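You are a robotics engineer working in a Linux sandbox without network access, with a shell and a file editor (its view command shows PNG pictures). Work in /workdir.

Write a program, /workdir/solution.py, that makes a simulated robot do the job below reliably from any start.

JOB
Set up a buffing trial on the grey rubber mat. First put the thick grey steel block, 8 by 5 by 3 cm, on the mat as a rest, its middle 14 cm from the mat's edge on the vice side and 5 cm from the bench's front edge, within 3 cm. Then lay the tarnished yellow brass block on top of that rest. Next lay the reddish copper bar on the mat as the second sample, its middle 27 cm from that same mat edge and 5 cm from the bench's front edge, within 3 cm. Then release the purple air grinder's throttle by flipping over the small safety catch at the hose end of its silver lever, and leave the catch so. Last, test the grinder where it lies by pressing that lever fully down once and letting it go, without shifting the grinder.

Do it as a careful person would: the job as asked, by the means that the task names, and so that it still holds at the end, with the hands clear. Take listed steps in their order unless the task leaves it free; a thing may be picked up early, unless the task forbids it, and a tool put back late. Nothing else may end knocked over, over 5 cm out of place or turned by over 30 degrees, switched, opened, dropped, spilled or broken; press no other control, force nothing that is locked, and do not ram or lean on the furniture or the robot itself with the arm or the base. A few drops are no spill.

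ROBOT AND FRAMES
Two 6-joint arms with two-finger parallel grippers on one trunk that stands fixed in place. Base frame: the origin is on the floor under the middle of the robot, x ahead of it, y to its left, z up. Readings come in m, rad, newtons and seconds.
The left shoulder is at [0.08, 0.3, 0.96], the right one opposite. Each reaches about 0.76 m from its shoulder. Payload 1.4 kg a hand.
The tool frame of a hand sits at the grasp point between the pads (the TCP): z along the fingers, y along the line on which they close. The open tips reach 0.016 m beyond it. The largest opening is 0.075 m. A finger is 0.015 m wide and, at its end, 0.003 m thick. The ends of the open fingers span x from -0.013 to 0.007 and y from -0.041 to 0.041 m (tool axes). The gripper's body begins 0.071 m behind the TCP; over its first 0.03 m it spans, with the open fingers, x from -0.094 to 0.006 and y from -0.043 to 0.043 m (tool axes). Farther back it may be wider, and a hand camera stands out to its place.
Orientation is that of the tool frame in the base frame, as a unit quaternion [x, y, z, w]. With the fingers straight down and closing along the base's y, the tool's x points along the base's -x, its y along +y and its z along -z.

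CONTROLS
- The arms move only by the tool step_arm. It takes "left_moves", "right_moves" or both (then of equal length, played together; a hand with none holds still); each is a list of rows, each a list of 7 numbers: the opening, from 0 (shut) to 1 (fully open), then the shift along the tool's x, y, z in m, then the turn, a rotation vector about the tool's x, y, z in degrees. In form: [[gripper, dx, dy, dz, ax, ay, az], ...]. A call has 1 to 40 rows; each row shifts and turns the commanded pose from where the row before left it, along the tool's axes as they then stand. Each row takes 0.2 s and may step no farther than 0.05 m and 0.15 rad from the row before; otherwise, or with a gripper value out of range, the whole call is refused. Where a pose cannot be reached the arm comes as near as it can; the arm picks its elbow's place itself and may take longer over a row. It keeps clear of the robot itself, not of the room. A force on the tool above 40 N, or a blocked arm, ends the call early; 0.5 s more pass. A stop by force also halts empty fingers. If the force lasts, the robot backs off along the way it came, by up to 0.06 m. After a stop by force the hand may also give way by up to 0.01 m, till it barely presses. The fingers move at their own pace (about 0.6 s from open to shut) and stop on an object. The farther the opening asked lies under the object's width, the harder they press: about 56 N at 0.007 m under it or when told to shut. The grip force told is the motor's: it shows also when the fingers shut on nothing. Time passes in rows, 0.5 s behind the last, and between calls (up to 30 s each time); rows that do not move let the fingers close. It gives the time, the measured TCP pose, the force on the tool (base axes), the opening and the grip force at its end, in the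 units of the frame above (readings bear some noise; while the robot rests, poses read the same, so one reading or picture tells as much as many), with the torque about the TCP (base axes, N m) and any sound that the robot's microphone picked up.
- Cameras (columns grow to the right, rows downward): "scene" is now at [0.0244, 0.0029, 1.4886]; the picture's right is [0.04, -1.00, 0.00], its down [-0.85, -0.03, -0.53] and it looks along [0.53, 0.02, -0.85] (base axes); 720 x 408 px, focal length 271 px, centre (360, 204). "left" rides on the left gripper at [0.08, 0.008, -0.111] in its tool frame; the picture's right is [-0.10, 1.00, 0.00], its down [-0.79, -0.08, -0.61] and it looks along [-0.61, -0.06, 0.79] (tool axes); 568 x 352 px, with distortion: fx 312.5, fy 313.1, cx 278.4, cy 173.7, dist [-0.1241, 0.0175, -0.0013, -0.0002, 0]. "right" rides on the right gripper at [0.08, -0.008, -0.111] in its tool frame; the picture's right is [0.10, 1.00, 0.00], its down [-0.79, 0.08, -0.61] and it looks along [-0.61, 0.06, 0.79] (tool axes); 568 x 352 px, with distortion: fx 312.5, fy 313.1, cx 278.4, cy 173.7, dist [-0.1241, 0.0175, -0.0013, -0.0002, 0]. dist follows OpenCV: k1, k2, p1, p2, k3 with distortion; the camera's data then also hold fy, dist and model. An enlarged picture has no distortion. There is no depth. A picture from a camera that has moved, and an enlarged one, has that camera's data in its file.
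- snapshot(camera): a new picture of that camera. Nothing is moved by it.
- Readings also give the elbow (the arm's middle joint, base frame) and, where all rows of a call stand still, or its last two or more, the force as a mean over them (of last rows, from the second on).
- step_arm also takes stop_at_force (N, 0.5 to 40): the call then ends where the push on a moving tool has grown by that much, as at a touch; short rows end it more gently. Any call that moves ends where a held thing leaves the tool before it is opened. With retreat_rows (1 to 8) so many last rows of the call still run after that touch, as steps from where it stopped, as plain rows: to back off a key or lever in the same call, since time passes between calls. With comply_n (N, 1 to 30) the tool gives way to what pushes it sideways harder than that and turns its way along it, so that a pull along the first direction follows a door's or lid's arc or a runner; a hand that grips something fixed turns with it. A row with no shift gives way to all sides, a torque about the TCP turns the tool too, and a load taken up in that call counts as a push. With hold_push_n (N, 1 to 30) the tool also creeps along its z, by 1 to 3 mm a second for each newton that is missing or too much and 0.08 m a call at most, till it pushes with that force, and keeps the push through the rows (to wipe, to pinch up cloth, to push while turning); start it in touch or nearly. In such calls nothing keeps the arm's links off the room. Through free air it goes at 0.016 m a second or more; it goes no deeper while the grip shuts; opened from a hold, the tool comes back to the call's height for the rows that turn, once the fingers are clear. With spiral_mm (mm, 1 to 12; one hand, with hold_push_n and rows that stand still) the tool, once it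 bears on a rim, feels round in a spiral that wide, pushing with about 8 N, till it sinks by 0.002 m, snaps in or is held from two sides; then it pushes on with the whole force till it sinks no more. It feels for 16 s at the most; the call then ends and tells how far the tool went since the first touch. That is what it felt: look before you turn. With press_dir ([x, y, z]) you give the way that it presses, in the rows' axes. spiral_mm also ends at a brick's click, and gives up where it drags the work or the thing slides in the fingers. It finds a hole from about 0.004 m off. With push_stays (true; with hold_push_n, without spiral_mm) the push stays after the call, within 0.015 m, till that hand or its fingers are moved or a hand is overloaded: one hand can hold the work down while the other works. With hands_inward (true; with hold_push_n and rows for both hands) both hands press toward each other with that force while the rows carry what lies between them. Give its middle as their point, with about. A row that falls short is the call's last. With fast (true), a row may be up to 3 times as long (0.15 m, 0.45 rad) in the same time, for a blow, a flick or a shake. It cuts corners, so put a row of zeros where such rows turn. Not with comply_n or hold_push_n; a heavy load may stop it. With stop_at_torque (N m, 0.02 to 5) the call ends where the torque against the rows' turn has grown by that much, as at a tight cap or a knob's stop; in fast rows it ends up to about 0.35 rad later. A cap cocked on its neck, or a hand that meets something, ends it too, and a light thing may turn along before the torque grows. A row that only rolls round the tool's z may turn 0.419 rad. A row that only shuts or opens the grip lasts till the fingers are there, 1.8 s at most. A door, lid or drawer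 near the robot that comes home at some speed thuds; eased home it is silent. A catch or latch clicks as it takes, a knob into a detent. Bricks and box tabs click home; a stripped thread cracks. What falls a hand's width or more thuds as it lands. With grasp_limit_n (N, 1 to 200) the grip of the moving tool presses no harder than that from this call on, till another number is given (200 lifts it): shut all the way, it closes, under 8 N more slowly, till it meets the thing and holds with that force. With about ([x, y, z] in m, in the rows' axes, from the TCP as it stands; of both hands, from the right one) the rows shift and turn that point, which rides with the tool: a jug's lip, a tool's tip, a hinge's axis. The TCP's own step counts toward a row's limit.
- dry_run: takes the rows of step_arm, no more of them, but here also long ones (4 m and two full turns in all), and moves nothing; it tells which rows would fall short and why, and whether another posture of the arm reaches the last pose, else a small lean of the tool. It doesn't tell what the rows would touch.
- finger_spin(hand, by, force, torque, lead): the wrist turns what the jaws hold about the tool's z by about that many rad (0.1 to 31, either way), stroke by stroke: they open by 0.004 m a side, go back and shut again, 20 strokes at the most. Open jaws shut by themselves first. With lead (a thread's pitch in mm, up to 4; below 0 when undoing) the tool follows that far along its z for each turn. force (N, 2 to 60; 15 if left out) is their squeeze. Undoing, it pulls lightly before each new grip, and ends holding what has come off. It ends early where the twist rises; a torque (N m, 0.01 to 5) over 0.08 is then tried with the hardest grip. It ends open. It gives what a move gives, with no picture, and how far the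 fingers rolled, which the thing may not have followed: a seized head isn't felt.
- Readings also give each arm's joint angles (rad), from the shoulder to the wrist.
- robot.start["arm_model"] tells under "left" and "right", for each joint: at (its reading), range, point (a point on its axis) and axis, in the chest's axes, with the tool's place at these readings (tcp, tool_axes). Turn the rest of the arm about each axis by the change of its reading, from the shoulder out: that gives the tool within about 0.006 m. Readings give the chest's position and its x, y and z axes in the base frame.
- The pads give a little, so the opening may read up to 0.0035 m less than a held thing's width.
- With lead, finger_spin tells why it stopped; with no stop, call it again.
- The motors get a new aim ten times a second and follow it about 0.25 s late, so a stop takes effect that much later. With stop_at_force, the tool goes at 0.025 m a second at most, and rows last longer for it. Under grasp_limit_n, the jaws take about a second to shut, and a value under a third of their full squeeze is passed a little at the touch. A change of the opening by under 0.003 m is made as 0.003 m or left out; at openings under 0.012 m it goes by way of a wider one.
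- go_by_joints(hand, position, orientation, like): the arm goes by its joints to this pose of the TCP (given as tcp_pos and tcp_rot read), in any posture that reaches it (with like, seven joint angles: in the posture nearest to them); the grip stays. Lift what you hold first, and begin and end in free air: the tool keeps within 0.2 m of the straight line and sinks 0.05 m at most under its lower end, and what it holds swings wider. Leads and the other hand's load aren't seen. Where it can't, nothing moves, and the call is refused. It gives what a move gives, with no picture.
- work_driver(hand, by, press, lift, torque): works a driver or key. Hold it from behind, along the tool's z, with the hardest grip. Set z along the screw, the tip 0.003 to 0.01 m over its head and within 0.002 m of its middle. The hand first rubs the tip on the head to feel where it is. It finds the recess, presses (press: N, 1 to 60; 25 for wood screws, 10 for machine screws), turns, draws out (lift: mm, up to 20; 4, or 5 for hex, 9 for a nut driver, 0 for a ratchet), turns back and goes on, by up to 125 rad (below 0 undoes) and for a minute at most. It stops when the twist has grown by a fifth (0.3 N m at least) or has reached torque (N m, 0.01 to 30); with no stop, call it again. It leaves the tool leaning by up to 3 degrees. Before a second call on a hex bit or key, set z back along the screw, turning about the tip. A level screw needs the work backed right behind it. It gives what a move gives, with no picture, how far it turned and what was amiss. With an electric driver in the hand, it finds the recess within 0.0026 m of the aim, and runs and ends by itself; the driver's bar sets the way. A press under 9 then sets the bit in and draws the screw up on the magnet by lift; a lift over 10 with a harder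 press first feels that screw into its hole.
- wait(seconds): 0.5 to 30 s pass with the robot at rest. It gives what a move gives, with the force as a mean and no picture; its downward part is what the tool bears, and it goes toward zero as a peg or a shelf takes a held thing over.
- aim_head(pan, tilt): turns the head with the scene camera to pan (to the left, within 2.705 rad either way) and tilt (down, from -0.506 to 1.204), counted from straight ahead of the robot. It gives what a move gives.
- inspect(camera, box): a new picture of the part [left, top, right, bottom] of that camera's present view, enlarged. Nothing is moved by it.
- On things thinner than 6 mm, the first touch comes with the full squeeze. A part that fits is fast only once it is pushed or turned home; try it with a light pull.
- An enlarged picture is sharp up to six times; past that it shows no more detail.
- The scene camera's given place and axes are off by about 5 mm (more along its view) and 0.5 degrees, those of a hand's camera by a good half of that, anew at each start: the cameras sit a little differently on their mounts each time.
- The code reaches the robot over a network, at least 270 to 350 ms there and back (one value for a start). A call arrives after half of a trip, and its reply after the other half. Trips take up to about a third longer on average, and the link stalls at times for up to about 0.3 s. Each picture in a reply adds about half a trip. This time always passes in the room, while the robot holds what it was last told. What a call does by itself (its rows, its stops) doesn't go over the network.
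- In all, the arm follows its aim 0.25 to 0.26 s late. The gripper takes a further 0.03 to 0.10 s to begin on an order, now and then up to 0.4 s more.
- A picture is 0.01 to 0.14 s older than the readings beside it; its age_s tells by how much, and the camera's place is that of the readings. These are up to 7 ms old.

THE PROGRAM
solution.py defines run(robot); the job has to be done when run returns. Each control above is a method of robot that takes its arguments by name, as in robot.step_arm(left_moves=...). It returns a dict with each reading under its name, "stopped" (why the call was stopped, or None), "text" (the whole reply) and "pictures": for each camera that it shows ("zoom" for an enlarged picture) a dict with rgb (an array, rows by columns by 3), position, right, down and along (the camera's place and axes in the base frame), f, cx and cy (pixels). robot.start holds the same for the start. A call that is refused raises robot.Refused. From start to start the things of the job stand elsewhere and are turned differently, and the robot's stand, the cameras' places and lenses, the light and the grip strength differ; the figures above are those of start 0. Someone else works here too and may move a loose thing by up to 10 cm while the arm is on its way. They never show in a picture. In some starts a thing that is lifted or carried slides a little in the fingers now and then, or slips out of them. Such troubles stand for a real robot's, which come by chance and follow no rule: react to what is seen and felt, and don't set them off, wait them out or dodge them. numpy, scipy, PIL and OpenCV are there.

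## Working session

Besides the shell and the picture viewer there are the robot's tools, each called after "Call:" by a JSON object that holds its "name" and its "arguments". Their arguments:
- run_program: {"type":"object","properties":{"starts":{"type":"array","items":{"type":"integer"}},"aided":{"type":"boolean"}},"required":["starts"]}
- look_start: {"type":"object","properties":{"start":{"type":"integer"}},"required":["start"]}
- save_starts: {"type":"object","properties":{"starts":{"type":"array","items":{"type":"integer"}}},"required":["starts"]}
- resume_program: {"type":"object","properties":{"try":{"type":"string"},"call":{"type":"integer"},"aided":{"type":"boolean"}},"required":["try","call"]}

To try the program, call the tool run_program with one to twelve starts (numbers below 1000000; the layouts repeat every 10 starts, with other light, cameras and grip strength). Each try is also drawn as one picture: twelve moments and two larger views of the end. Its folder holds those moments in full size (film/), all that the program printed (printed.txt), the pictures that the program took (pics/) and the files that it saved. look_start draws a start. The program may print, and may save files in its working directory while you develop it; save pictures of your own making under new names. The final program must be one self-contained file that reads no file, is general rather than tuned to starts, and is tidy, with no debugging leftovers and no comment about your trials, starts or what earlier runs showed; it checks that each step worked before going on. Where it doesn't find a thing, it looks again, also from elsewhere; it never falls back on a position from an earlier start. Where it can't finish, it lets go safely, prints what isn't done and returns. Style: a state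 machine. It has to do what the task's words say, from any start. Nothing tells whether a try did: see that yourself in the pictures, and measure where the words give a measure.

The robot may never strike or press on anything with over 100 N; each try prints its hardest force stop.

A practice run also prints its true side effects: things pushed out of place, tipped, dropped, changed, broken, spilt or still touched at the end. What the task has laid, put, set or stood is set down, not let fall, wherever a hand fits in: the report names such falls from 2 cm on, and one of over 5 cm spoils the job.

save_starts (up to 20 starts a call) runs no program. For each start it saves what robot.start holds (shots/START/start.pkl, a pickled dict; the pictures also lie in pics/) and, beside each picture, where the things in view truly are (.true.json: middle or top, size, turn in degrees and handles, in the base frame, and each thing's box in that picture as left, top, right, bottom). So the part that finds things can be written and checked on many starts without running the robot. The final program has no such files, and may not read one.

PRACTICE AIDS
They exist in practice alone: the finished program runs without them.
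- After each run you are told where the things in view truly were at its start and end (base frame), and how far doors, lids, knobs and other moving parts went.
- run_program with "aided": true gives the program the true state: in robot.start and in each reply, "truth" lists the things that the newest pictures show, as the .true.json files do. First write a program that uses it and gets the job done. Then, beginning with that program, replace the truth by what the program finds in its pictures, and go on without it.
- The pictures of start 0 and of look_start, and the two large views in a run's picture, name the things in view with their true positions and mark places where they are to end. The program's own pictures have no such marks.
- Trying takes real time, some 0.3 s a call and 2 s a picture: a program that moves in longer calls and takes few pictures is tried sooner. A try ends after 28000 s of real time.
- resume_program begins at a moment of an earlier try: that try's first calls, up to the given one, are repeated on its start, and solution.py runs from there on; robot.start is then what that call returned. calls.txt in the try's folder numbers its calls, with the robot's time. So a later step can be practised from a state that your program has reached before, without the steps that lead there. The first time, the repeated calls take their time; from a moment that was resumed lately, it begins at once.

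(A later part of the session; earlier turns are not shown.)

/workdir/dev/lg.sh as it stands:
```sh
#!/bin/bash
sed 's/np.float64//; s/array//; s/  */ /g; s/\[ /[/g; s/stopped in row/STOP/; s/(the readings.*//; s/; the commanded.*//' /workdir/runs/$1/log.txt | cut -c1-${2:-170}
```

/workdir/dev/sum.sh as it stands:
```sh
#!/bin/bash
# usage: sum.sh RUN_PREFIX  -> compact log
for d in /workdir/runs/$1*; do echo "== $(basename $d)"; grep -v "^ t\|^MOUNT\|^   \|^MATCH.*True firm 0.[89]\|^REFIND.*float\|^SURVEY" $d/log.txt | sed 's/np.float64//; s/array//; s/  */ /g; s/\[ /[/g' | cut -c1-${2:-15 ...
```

Call:
{"name": "run_program", "arguments": {"starts": [100,103,106], "aided": true}}

```text
start 100: the program ran to its end; ended at 476 s after 214 calls; force stops 0; side effects: none; picture: runs/051_start100/film.png
truly, at the start (base frame, m): rough steel block middle [0.453, 0.228, 0.895], turned -55.0 degrees; rubber bench mat top [0.475, -0.16, 0.888], turned -90.0 degrees; tarnished brass block middle [0.605, 0.217, 0.89], turned 121.0 degrees; tarnished copper bar middle [0.508, 0.307, 0.888], turned 0.0 degrees; throttle lever middle [0.551, 0.001, 0.942], turned to -0.0 degrees (shut 0.0, open 10.0); vice handle middle [0.274, 0.438, 0.933], turned to -39.4 degrees (shut 0.0, open 360.0); vice jaw middle [0.368, 0.438, 0.955], slid to -0.0004 (shut -0.036, open 0.07); vice tommy bar middle [0.271, 0.48, 0.882], slid to -0.0 (shut 0.0, open 0.132); air hose coupler middle [0.53, -0.097, 0.908], turned -12.0 degrees; fine buffing disc middle [0.585, 0.157, 0.909], turned -12.0 degrees; grinder spindle middle [0.581, 0.136, 0.909], turned to 0.0 degrees (shut 0.0, open 360.0); coupler locking sleeve middle [0.534, -0.076, 0.908], slid to -0.0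 (shut 0.0, open 0.005); rubber bench mat middle [0.631, -0.244, 0.884], turned -91.0 degrees; lamp power switch middle [0.379, 0.0, 0.767], turned to 14.0 degrees (shut -14.0, open 14.0); air die grinder middle [0.552, 0.007, 0.912], turned -12.0 degrees; stainless rag can middle [0.7, 0.34, 0.971], turned -90.0 degrees
truly, at the end (base frame, m): rough steel block middle [0.447, -0.027, 0.903], turned -83.0 degrees; rubber bench mat top [0.475, -0.16, 0.888], turned -90.0 degrees; tarnished brass block middle [0.448, -0.03, 0.928], turned 97.0 degrees; tarnished copper bar middle [0.443, -0.154, 0.896], turned -69.0 degrees; throttle safety catch middle [0.546, -0.024, 0.944], turned to 64.4 degrees (shut 0.0, open 65.0); throttle lever middle [0.551, 0.001, 0.943], turned to -0.0 degrees (shut 0.0, open 10.0); vice handle middle [0.274, 0.438, 0.933], turned to -39.4 degrees (shut 0.0, open 360.0); vice tommy bar middle [0.271, 0.48, 0.882], slid to -0.0 (shut 0.0, open 0.132); aluminium workpiece middle [0.38, 0.435, 1.023], turned -90.0 degrees; vice jaw middle [0.368, 0.438, 0.955], slid to -0.0004 (shut -0.036, open 0.07)
truly, parts that move: throttle lever turns from 0 (shut) to 10 (open) degrees: -0 at the start, -0 to -0 on the way, -0 at the end; vice handle turns from 0 (shut) to 360 (open) degrees: -39.4 at the start, -39.4 to -39.4 on the way, -39.4 at the end; vice jaw slides from -36 (shut) to 70 (open) mm: -0.4 at the start, -0.4 to -0.4 on the way, -0.4 at the end; vice tommy bar slides from 0 (shut) to 132 (open) mm: -0 at the start, -0 to -0 on the way, -0 at the end; grinder spindle turns from 0 (shut) to 360 (open) degrees: 0 at the start, 0 to 15368 on the way, 15368 at the end; coupler locking sleeve slides from 0 (shut) to 5 (open) mm: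 -0 at the start, -0 to -0 on the way, -0 at the end; lamp power switch turns from -14 (shut) to 14 (open) degrees: 14 at the start, 14 to 14 on the way, 14 at the end; throttle safety catch turns from 0 (shut) to 65 (open) degrees: -0 at the start, -0 to 64.4 on the way, 64.4 at the end
carry: the left arm was stopped in row 4 (left hand): the held thing left the tool; the commanded pose is now the measured one
carry: the left arm was stopped in row 6 (left hand): the held thing left the tool; the commanded pose is now the measured one
All done.

start 103: the program ran to its end; ended at 502 s after 239 calls; force stops 0; side effects: none; picture: runs/051_start103/film.png
truly, at the start (base frame, m): rough steel block middle [0.491, 0.155, 0.895], turned 34.0 degrees; rubber bench mat top [0.525, -0.21, 0.888], turned -90.0 degrees; tarnished brass block middle [0.618, 0.163, 0.89], turned 36.0 degrees; tarnished copper bar middle [0.529, 0.266, 0.888], turned 0.0 degrees; throttle lever middle [0.601, -0.049, 0.942], turned to -0.0 degrees (shut 0.0, open 10.0); vice jaw middle [0.418, 0.388, 0.955], slid to -0.0004 (shut -0.036, open 0.07); vice handle middle [0.324, 0.388, 0.933], turned to -39.4 degrees (shut 0.0, open 360.0); vice tommy bar middle [0.321, 0.43, 0.882], slid to -0.0 (shut 0.0, open 0.132); air hose coupler middle [0.58, -0.147, 0.908], turned -12.0 degrees; coupler locking sleeve middle [0.584, -0.126, 0.908], slid to -0.0 (shut 0.0, open 0.005); fine buffing disc middle [0.635, 0.107, 0.909], turned -12.0 degrees; lamp power switch middle [0.429, -0.05, 0.767], turned to 14.0 degrees (shut -14.0, open 14.0); grinder spindle middle [0.631, 0.086, 0.909], turned to 0.0 degrees (shut 0.0, open 360.0); rubber bench mat middle [0.681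, -0.294, 0.884], turned -91.0 degrees; air die grinder middle [0.602, -0.043, 0.912], turned -12.0 degrees; steel bushing middle [0.725, 0.088, 0.888], turned -90.0 degrees
truly, at the end (base frame, m): rough steel block middle [0.498, -0.075, 0.903], turned -83.0 degrees; rubber bench mat top [0.525, -0.21, 0.888], turned -90.0 degrees; tarnished brass block middle [0.497, -0.074, 0.928], turned -75.0 degrees; tarnished copper bar middle [0.493, -0.206, 0.896], turned 66.0 degrees; throttle safety catch middle [0.595, -0.074, 0.944], turned to 65.0 degrees (shut 0.0, open 65.0); throttle lever middle [0.6, -0.049, 0.943], turned to -0.0 degrees (shut 0.0, open 10.0); vice handle middle [0.324, 0.388, 0.933], turned to -39.4 degrees (shut 0.0, open 360.0); vice tommy bar middle [0.321, 0.43, 0.882], slid to -0.0 (shut 0.0, open 0.132); aluminium workpiece middle [0.43, 0.385, 1.023], turned -90.0 degrees; vice jaw middle [0.418, 0.388, 0.955], slid to -0.0004 (shut -0.036, open 0.07)
truly, parts that move: throttle lever turns from 0 (shut) to 10 (open) degrees: -0 at the start, -0 to -0 on the way, -0 at the end; vice jaw slides from -36 (shut) to 70 (open) mm: -0.4 at the start, -0.4 to -0.4 on the way, -0.4 at the end; vice handle turns from 0 (shut) to 360 (open) degrees: -39.4 at the start, -39.4 to -39.4 on the way, -39.4 at the end; vice tommy bar slides from 0 (shut) to 132 (open) mm: -0 at the start, -0 to -0 on the way, -0 at the end; coupler locking sleeve slides from 0 (shut) to 5 (open) mm: -0 at the start, -0 to -0 on the way, -0 at the end; lamp power switch turns from -14 (shut) to 14 (open) degrees: 14 at the start, 14 to 14 on the way, 14 at the end; grinder spindle turns from 0 (shut) to 360 (open) degrees: 0 at the start, -4.5 to 12561.8 on the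 way, 12561.8 at the end; throttle safety catch turns from 0 (shut) to 65 (open) degrees: -0 at the start, -0 to 65 on the way, 65 at the end
All done.

start 106: the program ran to its end; ended at 1107 s after 472 calls; force stops 0; side effects: none; picture: runs/051_start106/film.png
truly, at the start (base frame, m): rough steel block middle [0.498, 0.153, 0.895], turned -85.0 degrees; rubber bench mat top [0.525, -0.21, 0.888], turned -90.0 degrees; tarnished brass block middle [0.582, 0.153, 0.89], turned -8.0 degrees; tarnished copper bar middle [0.564, 0.261, 0.888], turned 0.0 degrees; throttle lever middle [0.601, -0.049, 0.942], turned to -0.0 degrees (shut 0.0, open 10.0); vice jaw middle [0.418, 0.388, 0.955], slid to -0.0004 (shut -0.036, open 0.07); vice handle middle [0.324, 0.388, 0.933], turned to -39.4 degrees (shut 0.0, open 360.0); vice tommy bar middle [0.321, 0.43, 0.882], slid to -0.0 (shut 0.0, open 0.132); air hose coupler middle [0.58, -0.147, 0.908], turned -12.0 degrees; coupler locking sleeve middle [0.584, -0.126, 0.908], slid to -0.0 (shut 0.0, open 0.005); fine buffing disc middle [0.635, 0.107, 0.909], turned -12.0 degrees; grinder spindle middle [0.631, 0.086, 0.909], turned to 0.0 degrees (shut 0.0, open 360.0); rubber bench mat middle [0.681, -0.294, 0.884], turned -91.0 degrees; lamp power switch middle [0.429, -0.05, 0.767], turned to 14.0 degrees (shut -14.0, open 14.0); air die grinder middle [0.602, -0.043, 0.912], turned -12.0 degrees; steel bushing middle [0.725, 0.088, 0.888], turned -90.0 degrees
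truly, at the end (base frame, m): rough steel block middle [0.498, -0.078, 0.903], turned -81.0 degrees; rubber bench mat top [0.525, -0.21, 0.888], turned -90.0 degrees; tarnished brass block middle [0.506, -0.064, 0.928], turned -85.0 degrees; tarnished copper bar middle [0.564, 0.261, 0.888], turned 0.0 degrees; throttle lever middle [0.601, -0.049, 0.942], turned to -0.0 degrees (shut 0.0, open 10.0); vice handle middle [0.324, 0.388, 0.933], turned to -39.4 degrees (shut 0.0, open 360.0); vice tommy bar middle [0.321, 0.43, 0.882], slid to -0.0 (shut 0.0, open 0.132); aluminium workpiece middle [0.43, 0.385, 1.023], turned -90.0 degrees; vice jaw middle [0.418, 0.388, 0.955], slid to -0.0004 (shut -0.036, open 0.07)
truly, parts that move: throttle lever turns from 0 (shut) to 10 (open) degrees: -0 at the start, -0 to -0 on the way, -0 at the end; vice jaw slides from -36 (shut) to 70 (open) mm: -0.4 at the start, -0.4 to -0.4 on the way, -0.4 at the end; vice handle turns from 0 (shut) to 360 (open) degrees: -39.4 at the start, -39.4 to -39.4 on the way, -39.4 at the end; vice tommy bar slides from 0 (shut) to 132 (open) mm: -0 at the start, -0 to -0 on the way, -0 at the end; coupler locking sleeve slides from 0 (shut) to 5 (open) mm: -0 at the start, -0 to -0 on the way, -0 at the end; grinder spindle turns from 0 (shut) to 360 (open) degrees: 0 at the start, 0 to 0 on the way, 0 at the end; lamp power switch turns from -14 (shut) to 14 (open) degrees: 14 at the start, 14 to 14 on the way, 14 at the end; throttle safety catch turns from 0 (shut) to 65 (open) degrees: -0 at the start, -0 to -0 on the way, -0 at the end
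reach: the brass is no longer where it was
reach: the steel is no longer where it was
reach: the hand's picture does not match the bench
reach: the hand's picture does not match the bench
reach: the hand's picture does not match the bench
reach: the hand's picture does not match the bench
reach: the hand's picture does not match the bench
reach: the hand's picture does not match the bench
reach: the steel is no longer where it was
reach: the steel is no longer where it was
reach: the hand's picture does not match the bench
grip: the steel is not in the hand
Not done: steel, brass, copper, catch, lever
```

```bash
cd /workdir && dev/sum.sh 051_start106 | grep -v "^LOAD\|^TOUCH" | head -90
```

```text
== 051_start106
PLAN none steel
PLAN brass a0 left q 2 t35 s0 l0 to [50. 45. 10.] 105 6s
MATCH d11 True firm 0.76 err [6.5 13. -5.6][2.8 4.6 -0.9] step 10.5 0.6 seen 0.21
PLAN steel a0 left q 2 t15 s0 l0 to [50. 140. 15.] -120 3s
PLAN steel a0 left q 0 t40 s0 l0 to [50. -140. 23.] -83 2s
PLAN steel a0 left q 0 t40 s0 l0 to [50. -140. 23.] -83 1s
PLAN brass a0 left q 2 t45 s0 l0 to [52.6 -146.8 48. ] 106 3s
REFIND brass None
PRINT reach: the brass is no longer where it was
PLAN brass a0 left q 2 t40 s0 l0 to [52.6 -146.9 48. ] 113 3s
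PLAN brass a0 left q 2 t49 s0 l0 to [52.6 -146.9 48. ] 98 2s
MATCH d28 True firm 0.78 err [8.8 9. -13.7][4.4 3.6 0.6] step 3.7 0.8 seen 0.31
PLAN DRAG steel a0 right q 0 t35 s0 l0 to [16.4 -104.9 23. ] 88 21s
MATCH d30 True firm 0.69 err [2. -19.4 -3.2][-1.1 4.4 1.5] step 9.5 1.3 seen 0.58
PRINT reach: the steel is no longer where it was
PLAN DRAG steel a0 right q 0 t22 s0 l0 to [21.2 -195.1 23. ] 97 12s
MATCH d32 False firm 0.60 err [1.7 -19.9 -3.1][-1.2 4.3 1.5] step 0.0 0.0 seen 0.51
PRINT reach: the hand's picture does not match the bench
PLAN DRAG steel a0 right q 0 t40 s0 l0 to [21.2 -195.1 23. ] 97 11s
MATCH d34 False firm 0.47 err [0. 0. 0.][0. 0. 0.] step 0.0 0.0 seen 0.82
PRINT reach: the hand's picture does not match the bench
PLAN DRAG steel a-29 right q 0 t22 s0 l0 to [19.6 -192.7 23. ] 90 11s
MATCH d36 False firm 0.37 err [0. 0. 0.][0. 0. 0.] step 0.0 0.0 seen 0.51
PRINT reach: the hand's picture does not match the bench
PLAN DRAG steel a0 right q 0 t15 s0 l-6 to [21.2 -195.1 23. ] 97 13s
MATCH d38 True firm 0.76 err [2.3 -11.2 -14.2][-0.6 2. 1.1] step 18.2 2.4 seen 0.64
PLAN DRAG steel a-29 right q 0 t45 s0 l0 to [22. -193.3 23. ] 96 7s
MATCH d39 False firm 0.50 err [1.8 -10. -13.6][-0. 1.7 0.8] step 0.0 0.0 seen 0.71
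PRINT reach: the hand's picture does not match the bench
PLAN DRAG steel a0 right q 0 t40 s0 l0 to [17.1 -105.2 23. ] 86 14s
MATCH d41 False firm 0.39 err [0. 0. 0.][0. 0. 0.] step 0.0 0.0 seen 0.50
PRINT reach: the hand's picture does not match the bench
PLAN DRAG steel a0 right q 0 t35 s10 l0 to [17.1 -105. 23. ] 87 17s
MATCH d43 False firm 0.44 err [0. 0. 0.][0. 0. 0.] step 0.0 0.0 seen 0.75
PRINT reach: the hand's picture does not match the bench
PLAN DRAG steel a0 right q 0 t49 s0 l-6 to [17. -105. 23.] 87 12s
MATCH d45 True firm 0.73 err [-2. -10.6 -6.2][-1.4 3. 0. ] step 12.5 3.3 seen 0.62
PRINT reach: the steel is no longer where it was
PLAN DRAG steel a0 right q 0 t40 s0 l0 to [18.8 -105.6 23. ] 90 13s
MATCH d47 True firm 0.69 err [0. -13.1 -2.1][-1.3 4. 0.5] step 5.2 1.1 seen 0.58
PRINT reach: the steel is no longer where it was
PLAN DRAG steel a0 right q 0 t40 s0 l0 to [17. -105.1 23. ] 87 14s
MATCH d49 True firm 0.73 err [-0.3 -18.9 -12.6][-1. 1.4 1.7] step 11.2 2.9 seen 0.75
PLAN DRAG steel a0 right q 0 t35 s10 l0 to [16.5 -105.7 23. ] 88 7s
MATCH d50 False firm 0.56 err [0.5 -21.3 -11.2][-1.4 1.4 1.9] step 0.0 0.0 seen 0.56
PRINT reach: the hand's picture does not match the bench
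PLAN DRAG steel a0 right q 0 t29 s0 l0 to [17.1 -104.9 23. ] 87 15s
MATCH d52 True firm 0.79 err [-3.6 -13.6 -13.8][-1.9 1.8 0.5] step 19.7 2.7 seen 0.63
PLAN DRAG steel a-29 right q 0 t49 s0 l0 to [17.2 -192.8 23. ] 89 8s
MATCH d53 True firm 0.74 err [0.2 -26.5 -30.2][-0.5 1.4 -1.5] step 23.1 1.9 seen 0.85
PRINT grip: the steel is not in the hand
PRINT Not done: steel, brass, copper, catch, lever
SURVEY d54 22s g (([160.7, -91.2, 29. ]), '77 roll 1 lean -14') steel[8. -148.8 23. ]87 brass[87.4 -136.3 18. ]-84 copper[115.2 198.5 8. ]-1
 t1095.
```

View /workdir/runs/051_start106/film.png

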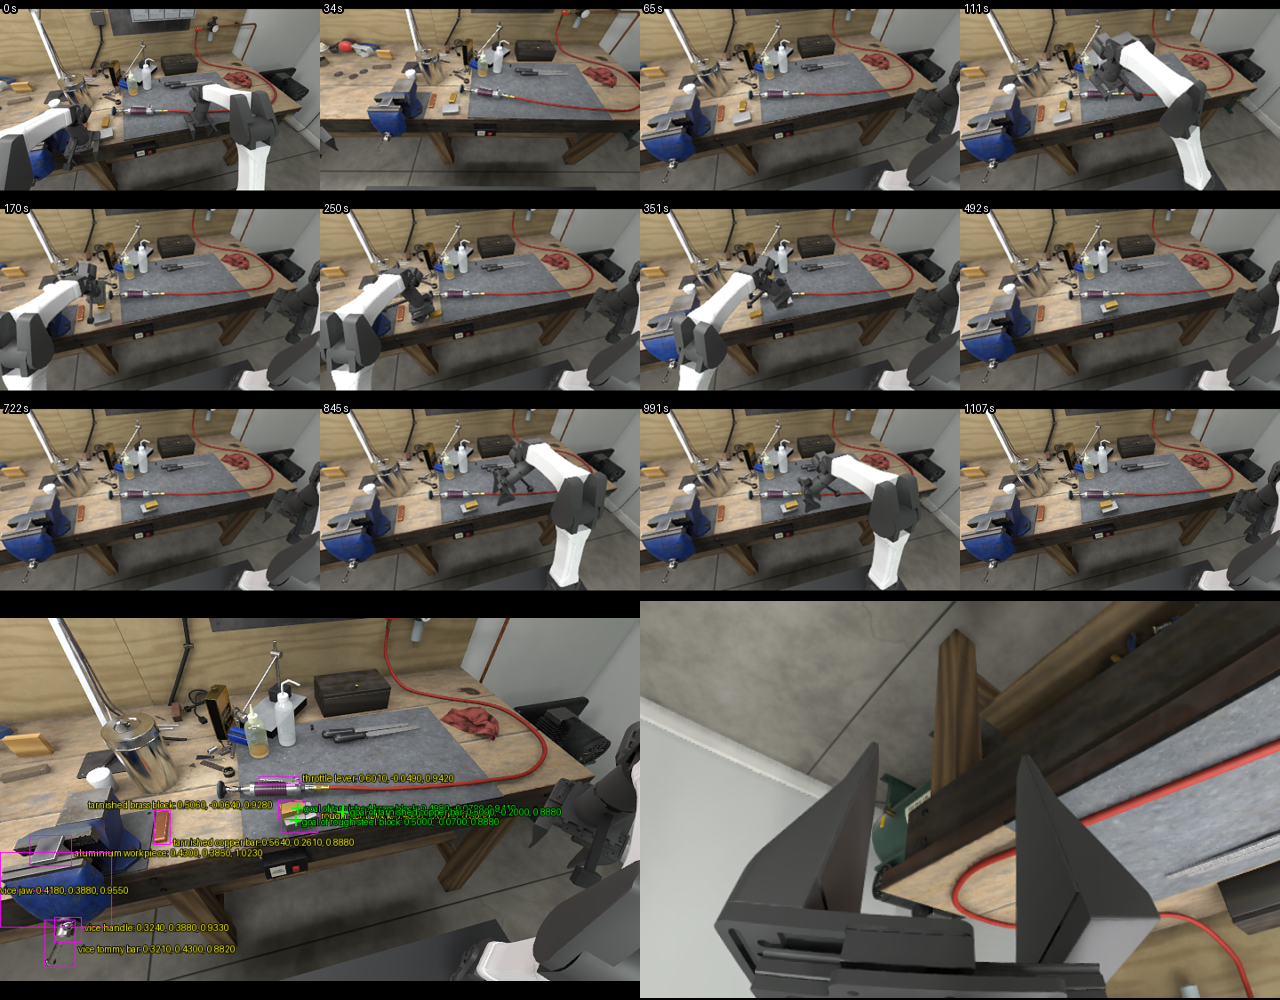

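```bash
cd /workdir && dev/lg.sh 051_start106 200 | grep -n "SURVEY\|confirm\|PLAN\|PRINT\|LOAD\|REFIND" | sed -n 1,95p; sed -n '/def survey(self, bench)/,$p' src/f_bench.py
```

```text
9: confirm steel 0.65 [0.9 0. -0. ]
10: confirm steel 0.56 [5.5 -0.1 -0. ]
11: confirm steel 0.41 [-1.3 0.4 -0. ]
12: confirm steel 0.63 [1.8 -0.1 0. ]
13: confirm steel 0.52 [-0. -4. -0.]
14: confirm steel 0.53 [0.7 -1.3 -0. ]
15: confirm steel 0.59 [-1.7 -0.8 -0. ]
16: confirm steel 0.47 [0.1 0.5 -0. ]
17: confirm steel 0.55 [0.7 -0.5 -0. ]
18: confirm brass 0.93 [-0.1 -0. 0. ]
19: confirm brass 0.93 [2.5 -0.3 0. ]
20: confirm brass 0.92 [-0.3 -0. 0. ]
21: confirm copper 0.88 [-0.2 -0.2 0. ]
22: confirm copper 0.59 [1.9 1.8 -2.5]
23: confirm copper 0.5 [0.7 1.3 -2.5]
24:SURVEY d03 48s edge [447.1 63.3 880. ] -0.7 vice [5.1 325.5 -0. ] grinder (([161. , -90.8, 29. ]), '77 roll 1 lean -15') brass[134.5 89.6 10. ]-9 copper[114.7 198.9 8. ]-1
25: confirm steel 0.62 [1. -0.1 0. ]
26: confirm steel 0.62 [-3.3 -1.1 0. ]
27: confirm steel 0.53 [1. -0.6 -0. ]
28: confirm steel 0.6 [0.1 0.5 0. ]
29: confirm steel 0.41 [-0.1 -3.2 -0. ]
30: confirm steel 0.33 [0.5 0.4 -0. ]
31: confirm steel 0.52 [-0.4 -1.6 -0. ]
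32: confirm steel 0.42 [-2.7 4.6 0. ]
33: confirm steel 0.47 [-3.9 0.5 0. ]
34: confirm brass 0.92 [-0. 1.9 0. ]
35: confirm copper 0.83 [-0.3 1.8 0. ]
36:SURVEY d04 36s edge [447.1 65. 880. ] -0.5 vice [6.3 324.6 0. ] grinder (([160.6, -91.2, 29. ]), '77 roll 1 lean -14') brass[134.7 89.3 10. ]-9 copper[115.2 198.5 8. ]-1
49:PLAN none steel
50:PLAN brass a0 left q 2 t35 s0 l0 to [50. 45. 10.] 105 6s
54:REFIND brass (([0.1, 0.1, -0. ]), (0.5), np.float64(0.96))
55:PLAN brass a0 left q 2 t35 s0 l0 to [50. 45. 10.] 105 6s
59:REFIND brass (([-0.4, 0.3, -0. ]), (-0.0), np.float64(0.86))
68:LOAD d10 [-1.7 1.8 -0.7] [0. -0.7 0. ] 0.98
76: confirm steel 0.45 [2.4 6.6 0. ]
77: confirm steel 0.46 [-2.6 -1.7 0. ]
78: confirm steel 0.43 [-0. -0.2 0. ]
79: confirm steel 0.41 [-0.5 0.1 -0. ]
80: confirm steel 0.78 [-0.2 -0.4 0. ]
81: confirm steel 0.71 [2.8 -0.8 0. ]
82: confirm steel 0.44 [6.9 3. -0. ]
83: confirm brass 0.2 [-1.8 0.7 0. ]
84: confirm brass 0.6 [-0.7 -2.9 -0. ]
85: confirm brass 0.68 [-0.6 -3.8 -0. ]
86: confirm brass 0.66 [-0.9 0.1 -0. ]
87: confirm copper 0.84 [0.1 0.1 -0. ]
88:SURVEY d12 32s edge [447.1 65. 880. ] -0.5 vice [6.3 324.6 0. ] grinder (([160.7, -91.2, 29. ]), '77 roll 1 lean -16') steel[48.6 92.1 15. ]-84 brass[67.9 21.6 14. ]-88 copper[115.3 198.6 8. ]-1
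89:PLAN steel a0 left q 2 t15 s0 l0 to [50. 140. 15.] -120 3s
93:REFIND steel (([-0.2, -0. , 0. ]), (-0.9), np.float64(0.96))
94:PLAN steel a0 left q 2 t15 s0 l0 to [50. 140. 15.] -120 3s
98:REFIND steel (([-0.1, -0. , 0. ]), (-0.5), np.float64(0.94))
108:LOAD d15 [1. 0.6 -6. ] [0. -3.5 -0. ] 0.97
116: confirm steel 0.49 [-4.7 1.2 0. ]
117: confirm steel 0.54 [1.7 1.1 0. ]
118: confirm steel 0.54 [1.4 -0.1 0. ]
119: confirm steel 0.37 [-0.1 1. 0. ]
120: confirm steel 0.54 [1.6 0.7 0. ]
121: confirm steel 0.54 [-0.1 0.9 0. ]
122: confirm steel 0.39 [-2. 0.5 0. ]
123: confirm steel 0.58 [0.2 0.4 0. ]
124: confirm steel 0.55 [-0.1 -0.8 -0. ]
125: confirm steel 0.54 [0.4 -1.2 0. ]
126: confirm steel 0.53 [-0.4 0.1 -0. ]
127: confirm steel 0.39 [-1.1 -0.1 -0. ]
128: confirm steel 0.38 [-0.6 -0.7 0. ]
129: confirm brass 0.87 [-6.3 0.9 0. ]
130: confirm copper 0.8 [-0.2 -0.1 -0. ]
131: confirm copper 0.79 [-1.2 -0.4 0. ]
132: confirm copper 0.67 [2.4 1.3 -2.5]
133: confirm copper 0.73 [1.3 -0.4 0. ]
134:SURVEY d17 59s edge [447.1 65. 880. ] -0.5 vice [6.3 324.6 0. ] grinder (([160.7, -91.2, 29. ]), '77 roll 1 lean -16') steel[44.1 141.8 15. ]64 brass[61.6 22.5 14. ]-84 copper[115. 198.5 8. ]-1
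135:PLAN steel a0 left q 0 t40 s0 l0 to [50. -140. 23.] -83 2s
139:REFIND steel (([-0.5, -1.4, 0. ]), (-4.0), np.float64(0.93))
140:PLAN steel a0 left q 0 t40 s0 l0 to [50. -140. 23.] -83 1s
144:REFIND steel (([0.3, 0.1, 0. ]), (-0.4), np.float64(0.91))
151:LOAD d20 [-1.7 -2.1 0.6] [0. -1.2 0. ] 0.89
159: confirm steel 0.57 [2.6 -6.9 0. ]
160: confirm steel 0.56 [0.5 0.8 0. ]
161: confirm steel 0.58 [0.2 0.8 0. ]
162: confirm steel 0.43 [0.4 -1.2 -0. ]
163: confirm brass 0.93 [-0.2 1.8 -0. ]
164: confirm copper 0.83 [0.1 0.1 0. ]
165:SURVEY d22 19s edge [447.1 65. 880. ] -0.5 vice [6.3 324.6 0. ] grinder (([160.6, -91.2, 29. ]), '77 roll 1 lean -15') steel[52.6 -146.8 23. ]-81 brass[61.3 24.3 14. ]-82 copper[115.2 198.6 8. ]-1
166:PLAN brass a0 left q 2 t45 s0 l0 to [52.6 -146.8 48. ] 106 3s
170:REFIND brass None
171:PRINT reach: the brass is no longer where it was
174: confirm steel 0.57 [0. -0.1 0. ]
175: confirm steel 0.57 [0.1 0.7 0. ]
176: confirm steel 0.6 [0.4 0.9 0. ]
177: confirm steel 0.47 [0.2 0. -0. ]
178: confirm brass 0.93 [-0.1 -0.1 0. ]
179: confirm copper 0.84 [0.1 -0. -0. ]
180:SURVEY d24 17s edge [447.1 65. 880. ] -0.5 vice [6.3 324.6 0. ] grinder (([160.7, -91.2, 29. ]), '77 roll 1 lean -15') steel[52.6 -146.9 23. ]-82 brass[61.3 24.1 14. ]-82 copper[115.3 198.5 8. ]-1
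181:PLAN brass a0 left q 2 t40 s0 l0 to [52.6 -146.9 48. ] 113 3s
185:REFIND brass (([-1. , -0.2, 0. ]), (-2.9), np.float64(0.85))
    def survey(self, bench):
        """Looks for the loose things anew; those not seen are struck off."""
        bench.overview = self.overview(bench.mat)
        self.find_grinder(bench, bench.overview)
        for name in filter(bench.stacked, SIZES):
            bench.pieces[name], _ = self.confirm(bench, name, bench.pieces[name])
        for name in SIZES:
            box = self.find_piece(bench, name)
            bench.pieces.pop(name, None)
            if box:
                bench.pieces[name] = box
```

```bash
cd /workdir && cat src/b_view.py; sed -n 1,150p src/c_find.py
```

```text
# ---------------------------------------------------------------- pictures

class View:
    """A picture without distortion and the place of its camera."""

    def __init__(self, picture):
        self.rgb = np.asarray(picture["rgb"])
        self.f = picture["f"]
        self.centre = np.array([picture["cx"], picture["cy"]]) - 0.5
        axes = np.column_stack([picture[key] for key in ("right", "down", "along")])
        self.pose = Pose(np.array(picture["position"], float), Rotation.from_matrix(axes).as_matrix())
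        self.shape = np.array(self.rgb.shape[1::-1])
        self.hidden = np.zeros(self.rgb.shape[:2], np.float32)
        logs = np.log(cv2.GaussianBlur(self.rgb.astype(np.float32), (0, 0), 0.9) + 12)
        red, green, blue = np.moveaxis(logs, 2, 0)
        self.tones = np.dstack([(red + 2 * green + blue) / 4, red - green, green - blue])
        weighted = without_ribs(self.tones) * np.float32([1, 2.5, 2])
        self.slopes = cv2.Sobel(weighted, -1, 1, 0) / 8, cv2.Sobel(weighted, -1, 0, 1) / 8

    def project(self, points, pose=None):
        local = (pose or self.pose).to_local(points)
        return self.centre + self.f * local[..., :2] / np.maximum(local[..., 2:], 1e-3)

    def shows(self, pixels, border=2):
        inside = ((pixels > border) & (pixels < self.shape - 1 - border)).all(axis=-1)
        return inside & (sample(self.hidden, pixels) < 0.5)

    def hide(self, points, grow=3):
        """Marks the outline of a convex body as telling nothing about what lies behind."""
        hull = cv2.convexHull(np.clip(self.project(points), -5000, 5000).astype(np.int32))
        cv2.fillConvexPoly(self.hidden, hull, 1.0)
        if grow:
            cv2.polylines(self.hidden, [hull], True, 1.0, 2 * grow)

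    def slope_across(self, pixels, normals):
        return sum(sample(self.slopes[k], pixels) * normals[..., k, None] for k in range(2))


def without_ribs(tones):
    """The tones with the purple sleeve painted over evenly, since its ribs look all alike."""
    purple = ((tones[..., 1] > 0.09) & (tones[..., 2] < -0.12)).astype(np.uint8)
    count, labels, stats, _ = cv2.connectedComponentsWithStats(cv2.dilate(purple, np.ones((7, 7), np.uint8)))
    if count < 2:
        return tones
    sleeve = (labels == 1 + stats[1:, cv2.CC_STAT_AREA].argmax()) & (purple > 0)
    if sleeve.sum() < 150:
        return tones
    gap = 2 * int(np.sqrt(sleeve.sum()) / 10) + 3
    brush = cv2.getStructuringElement(cv2.MORPH_ELLIPSE, (gap, gap))
    cover = cv2.morphologyEx(sleeve.astype(np.float32), cv2.MORPH_CLOSE, brush)
    cover = cv2.GaussianBlur(cv2.erode(cover, np.ones((3, 3), np.uint8)), (0, 0), 0.9)[..., None]
    return tones * (1 - cover) + np.median(tones[sleeve], axis=0) * cover


def sample(image, pixels):
    """The image's values at any array of pixel places."""
    flat = np.asarray(pixels, np.float32).reshape(-1, 2)
    count = len(flat)
    grid = np.resize(flat, (-(-count // 1024), 1024, 2)) if count > 1024 else flat[None]
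    values = cv2.remap(image, grid, None, cv2.INTER_LINEAR, borderMode=cv2.BORDER_REPLICATE)
    return values.reshape((-1,) + image.shape[2:])[:count].reshape(np.shape(pixels)[:-1] + image.shape[2:])


def firmness(slope):
    """0 for no edge, near 1 for a clear one."""
    strength = (slope ** 2).sum(axis=-1)
    return strength / (strength + 0.03 ** 2)


def trace_edge(view, ends, reach):
    """Seeks the straight edge near a line of pixels: two points on it, as shares of the line and
    pixels, its normal and its firmness; None if too little of the line is in view."""
    length = np.linalg.norm(ends[1] - ends[0])
    if not 5 < length < 5000:
        return None
    shares = np.linspace(0, 1, int(np.clip(length / 2, 8, 60)))
    normal = (ends[1] - ends[0])[::-1] * (-1, 1) / length
    points = ends[0] + shares[:, None] * (ends[1] - ends[0])
    seen = view.shows(points)
    if seen.sum() < 6:
        return None
    shares, points = shares[seen], points[seen]
    offsets = np.arange(-2 * reach, 2 * reach + 1) / 2
    slopes = view.slope_across(points[:, None] + offsets[:, None] * normal, normal)
    first, last = np.meshgrid(*[np.arange(len(offsets))] * 2, indexing="ij")
    blend = (shares - shares[0]) / (shares[-1] - shares[0])
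    index = np.rint(first[..., None] * (1 - blend) + last[..., None] * blend).astype(int)
    along = slopes[np.arange(len(points)), index]
    parts = np.stack([part.mean(axis=2) for part in np.array_split(along, 3, axis=2)], axis=2)
    size = np.sqrt(np.linalg.norm(parts, axis=-1)).mean(axis=-1)
    size *= 1 - 0.15 * (offsets[first] ** 2 + offsets[last] ** 2) / reach ** 2
    size[np.abs(offsets[first] - offsets[last]) > 1 + 0.15 * length * (shares[-1] - shares[0])] = 0
    i, j = np.unravel_index(size.argmax(), size.shape)
    found = np.array([points[0] + offsets[i] * normal, points[-1] + offsets[j] * normal])
    cover = min(1.0, length * (shares[-1] - shares[0]) / 40)
    return shares[[0, -1]], found, normal, firmness(parts[i, j]).mean() * np.sqrt(cover)


def fit_edges(view, lines, weights, camera_at, spread, start, reaches):
    """Finds the parameters for which the camera pose camera_at(parameters) lays the 3D lines on
    the picture's edges; spread is how far each may be expected to lie from zero."""
    state = np.array(start, float)
    for reach in reaches:
        pose = camera_at(state)
        points, pixels, normals, trust = [], [], [], []
        for line, weight in zip(lines, weights):
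            traced = trace_edge(view, view.project(line, pose), reach)
            if traced:
                shares, found, normal, firm = traced
                depth = pose.to_local(line)[:, 2]
                shares = shares / depth[1] / (shares / depth[1] + (1 - shares) / depth[0])
                points += list(line[0] + shares[:, None] * (line[1] - line[0]))
                pixels += list(found)
                normals += [normal] * 2
                trust += [weight * firm] * 2
        if not points:
            break
        points, pixels, normals, trust = map(np.array, (points, pixels, normals, trust))
        soft = max(0.8, reach / 3)

        def misses(scaled):
            off = ((view.project(points, camera_at(scaled * spread)) - pixels) * normals).sum(axis=1)
            off = np.sign(off) * soft * np.sqrt(np.log1p((off / soft) ** 2))
            return np.r_[off * trust / 0.6, scaled]

        state = least_squares(misses, state / spread, method="lm", max_nfev=120).x * spread
    return state


def edge_support(view, lines, weights, pose=None):
    """How firmly the picture shows these lines (0 to 1), and which share of them is in view."""
    firm = seen = whole = 0.0
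    for ends, weight in zip(view.project(lines, pose), weights):
        length = np.linalg.norm(ends[1] - ends[0])
        points = np.linspace(ends[0], ends[1], 12)
        normal = (ends[1] - ends[0])[::-1] * (-1, 1) / max(length, 1e-6)
        slopes = view.slope_across(points + np.array([-1, 0, 1])[:, None, None] * normal, normal)
        shown = view.shows(points).reshape(3, 4).all(axis=1)
        best = firmness(slopes.reshape(3, 3, 4, 3).mean(axis=2)).max(axis=0)
        firm += weight * length * (best * shown).mean()
        seen += weight * length * shown.mean()
        whole += weight * length
    return firm / max(seen, 1e-6), seen / max(whole, 1e-6)


# ---------------------------------------------------------------- finding things

# Colours as (red over green, green over blue) in log steps from the mat's grey, and their spread.
COLOURS = {"steel": ((0.035, 0.02), (0.04, 0.05)), "brass": ((0.25, 0.66), (0.10, 0.20)),
           "copper": ((0.42, 0.34), (0.16, 0.11)), "purple": ((0.36, -0.24), (0.17, 0.12)),
           "blue": ((-0.28, -0.52), (0.13, 0.18))}

# The grinder's frame: on its axis amid the purple sleeve, x toward the disc, z up.
AXIS_Z = MAT_Z + 0.021
# Pairs of (x, radius): hose, ferrule, coupler, housing, sleeve, nose; and where the colour changes.
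GRINDER_FLANKS = (((-0.185, 0.006), (-0.159, 0.006)), ((-0.154, 0.008), (-0.138, 0.008)),
                  ((-0.112, 0.0113), (-0.094, 0.0113)), ((-0.066, 0.0197), (-0.046, 0.0197)),
                  ((-0.04, 0.02), (0.0, 0.02)), ((0.0, 0.02), (0.04, 0.02)), ((0.057, 0.0197), (0.074, 0.0135)))
GRINDER_RINGS = ((-0.156, 0.007), (-0.0435, 0.0197), (0.0435, 0.02))
# Pairs of (x, z) along the top of the released lever.
LEVER_TOP = ((0.027, 0.0429), (-0.003, 0.0395), (-0.034, 0.036), (-0.044, 0.029))
LEVER_PIVOT = np.array([-0.073, 0.0, 0.024])
LEVER_TRAVEL = np.radians(10)
CATCH_PIVOT = np.array([-0.061, 0.0, 0.027])
CATCH_LOCKED, CATCH_FLIPPED = np.radians([-14, 51])  # its lean toward the disc


def likeness(tones, name, grey):
    mean, spread = COLOURS[name]
    return np.exp(-0.5 * (((tones[..., 1:] - grey - mean) / spread) ** 2).sum(axis=-1))


def flat_pose(x, y, z, yaw):
    return Pose(np.array([x, y, z], float), yawed(yaw))


def level_grid(frame, xs, ys):
    return frame.to_world(np.stack(np.meshgrid(xs, ys, [0.0], indexing="ij"), axis=-1)[:, :, 0])


def span_box(frame, xs, ys, zs):
    """The box between these bounds of a frame."""
    bounds = np.array([xs, ys, zs], float)
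    return Box(frame.moved(frame.R @ bounds.mean(axis=1)), bounds[:, 1] - bounds[:, 0])


def split(lines, weights, longest=0.05):
    """Cuts lines into pieces no longer than this."""
    parts, shares = [], []
    for (a, b), weight in zip(lines, weights):
        points = np.linspace(a, b, 2 + int(np.linalg.norm(b - a) / longest))
        parts += list(zip(points, points[1:]))
        shares += [weight] * (len(points) - 1)
    return np.array(parts).reshape(-1, 2, 3), np.array(shares)


def fit_flat(view, pose, outline, reaches, spread=(0.01, 0.01, 1e-5, 0.15)):
    """Shifts and turns a thing on its level until its outline lies on the picture's edges."""
    for stage in (reaches[:1], reaches[1:]):
        def moved(state):
            return pose.nudged(np.r_[state[:3], 0, 0, state[3]], pose.p)
        seen_from = pose.inverse() @ view.pose
        lines, weights = outline(seen_from.p)
        pose = moved(fit_edges(view, lines, weights, lambda state: moved(state).inverse() @ view.pose,
                               np.array(spread), np.zeros(4), stage))
    lines, weights = outline(pose.to_local(view.pose.p))
    return (pose, *edge_support(view, pose.to_world(lines), weights))


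def find_mat_corner(view):
    """The mat's front corner on the vice side: wood beside grey, and a dark drop before both."""
    step, best = 0.004, (0.0, None)
    xs, ys = np.arange(0.2, 1.1, step), np.arange(-0.8, 0.8, step)
    for yaw in np.radians(np.arange(-30, 31, 1.5)):
        grid = level_grid(flat_pose(0, 0, MAT_Z, yaw), xs, ys)
        pixels = view.project(grid)
        tones, shown = sample(view.tones, pixels), view.shows(pixels)
        warmth, light = tones[..., 1] + tones[..., 2], tones[..., 0]
        side = np.clip(np.gradient(warmth, axis=1) / 0.125, -1, 1) * shown
        front = np.clip(ndimage.correlate1d(light, [-1, 0, 0, 1, 0], axis=0) / 0.6, -1, 1) * shown
        side = ndimage.uniform_filter1d(side, 70, axis=0, mode="constant", origin=-35)
        front = ndimage.uniform_filter1d(front, 120, axis=1, mode="constant", origin=20)
        score = np.minimum(side, front) + (side + front) / 2
        if score.max() > best[0]:
            best = score.max(), Pose(grid[np.unravel_index(score.argmax(), score.shape)], yawed(yaw))
    return best[1] if best[0] > 0.8 else None


def mat_outline(eye):
    """The edges at the mat's corner, in its frame; the foot of a side counts where that is seen."""
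    lines = [[(0.005, 0, 0), (0.3, 0, 0)], [(0, -0.005, 0), (0, -0.4, 0)]]
    if eye[1] > 0.25 * eye[2]:
        lines.append([(0.005, 0, BENCH_Z - MAT_Z), (0.3, 0, BENCH_Z - MAT_Z)])
    return split(np.array(lines), np.ones(len(lines)), 0.06)


def find_bench_frame(view, mat):
    """On the bench's front edge in line with the mat's side: x into the bench, y toward the vice."""
    bench = mat.moved((BENCH_Z - MAT_Z) * UP)
    ys, offsets = np.arange(0.005, 0.2, 0.002), np.arange(-0.04, 0.015, 0.0005)
    best = (0.0, None)
    for yaw in np.radians(np.arange(-4, 4.1, 0.25)):
        frame = Pose(bench.p, yawed(bench.yaw + yaw))
        light = sample(view.tones, view.project(level_grid(frame, offsets, ys)))[..., 0]
        rise = np.clip(light[6:] - light[:-6], -0.5, 0.5).mean(axis=1)
        if rise.max() > best[0]:
            best = rise.max(), frame.moved(frame.R[:, 0] * offsets[3 + rise.argmax()])
    return best[1] if best[0] > 0.1 else None


def resting_sizes(name):
    """A piece's sizes as it may rest: flat first, then on its side, then on its end."""
    a, b, c = SIZES[name]
    return [np.array(size) for size in ((a, b, c), (a, c, b), (b, c, a))]


def top_candidates(view, name, size, level, centre, radius, grey, count=5):
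    """The poses at which a top face of this size and colour shows best."""
    step = 0.0015
    ticks = np.arange(-radius - 0.05, radius + 0.05, step)
    cells = np.rint(size[:2] / step).astype(int)
    found = []
    for yaw in np.radians(np.arange(0, 90, 6)):
        frame = flat_pose(*centre[:2], level + size[2], yaw)
        grid = level_grid(frame, ticks, ticks)
        pixels = view.project(grid)
        tones = cv2.GaussianBlur(sample(view.tones, pixels), (0, 0), 0.8)
        colour = (likeness(tones, name, grey) * view.shows(pixels)).astype(np.float32)
        slopes = [np.gradient(tones * np.float32([1, 2.5, 2]), axis=axis) for axis in (0, 1)]
        for quarter, shape in enumerate((cells, cells[::-1])):
            sides = []
            for axis in (0, 1):
                window = np.ones(2, int)
                window[axis] = shape[1 - axis] // 3
                firm = firmness(cv2.blur(slopes[axis], tuple(window.tolist())) * 0.7)
                window[axis] = 2 * shape[1 - axis] // 3
                firm = ndimage.maximum_filter1d(cv2.blur(firm, tuple(window.tolist())), 3, axis=axis)
                sides += [np.roll(firm, sign * (shape[axis] // 2), axis) for sign in (-1, 1)]
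            inner = cv2.blur(colour, tuple((shape[::-1] - 3).tolist()))
            score = (np.mean(sides, axis=0) + np.sort(sides, axis=0)[1]) * (0.15 + inner)
            score *= np.hypot(ticks[:, None], ticks) < radius
            for _ in range(2):
                i, j = np.unravel_index(score.argmax(), score.shape)
                place = grid[i, j] - UP * size[2] / 2
                found.append((score[i, j], Pose(place, yawed(yaw + quarter * np.pi / 2))))
                score[max(i - 12, 0):i + 12, max(j - 12, 0):j + 12] = 0
    chosen = []
    for _, pose in sorted(found, key=lambda entry: -entry[0]):
        if all(np.linalg.norm(pose.p - other.p) > 0.008 or abs(wrap(pose.yaw - other.yaw, np.pi)) > 0.25
               for other in chosen):
            chosen.append(pose)
    return chosen[:count]
```

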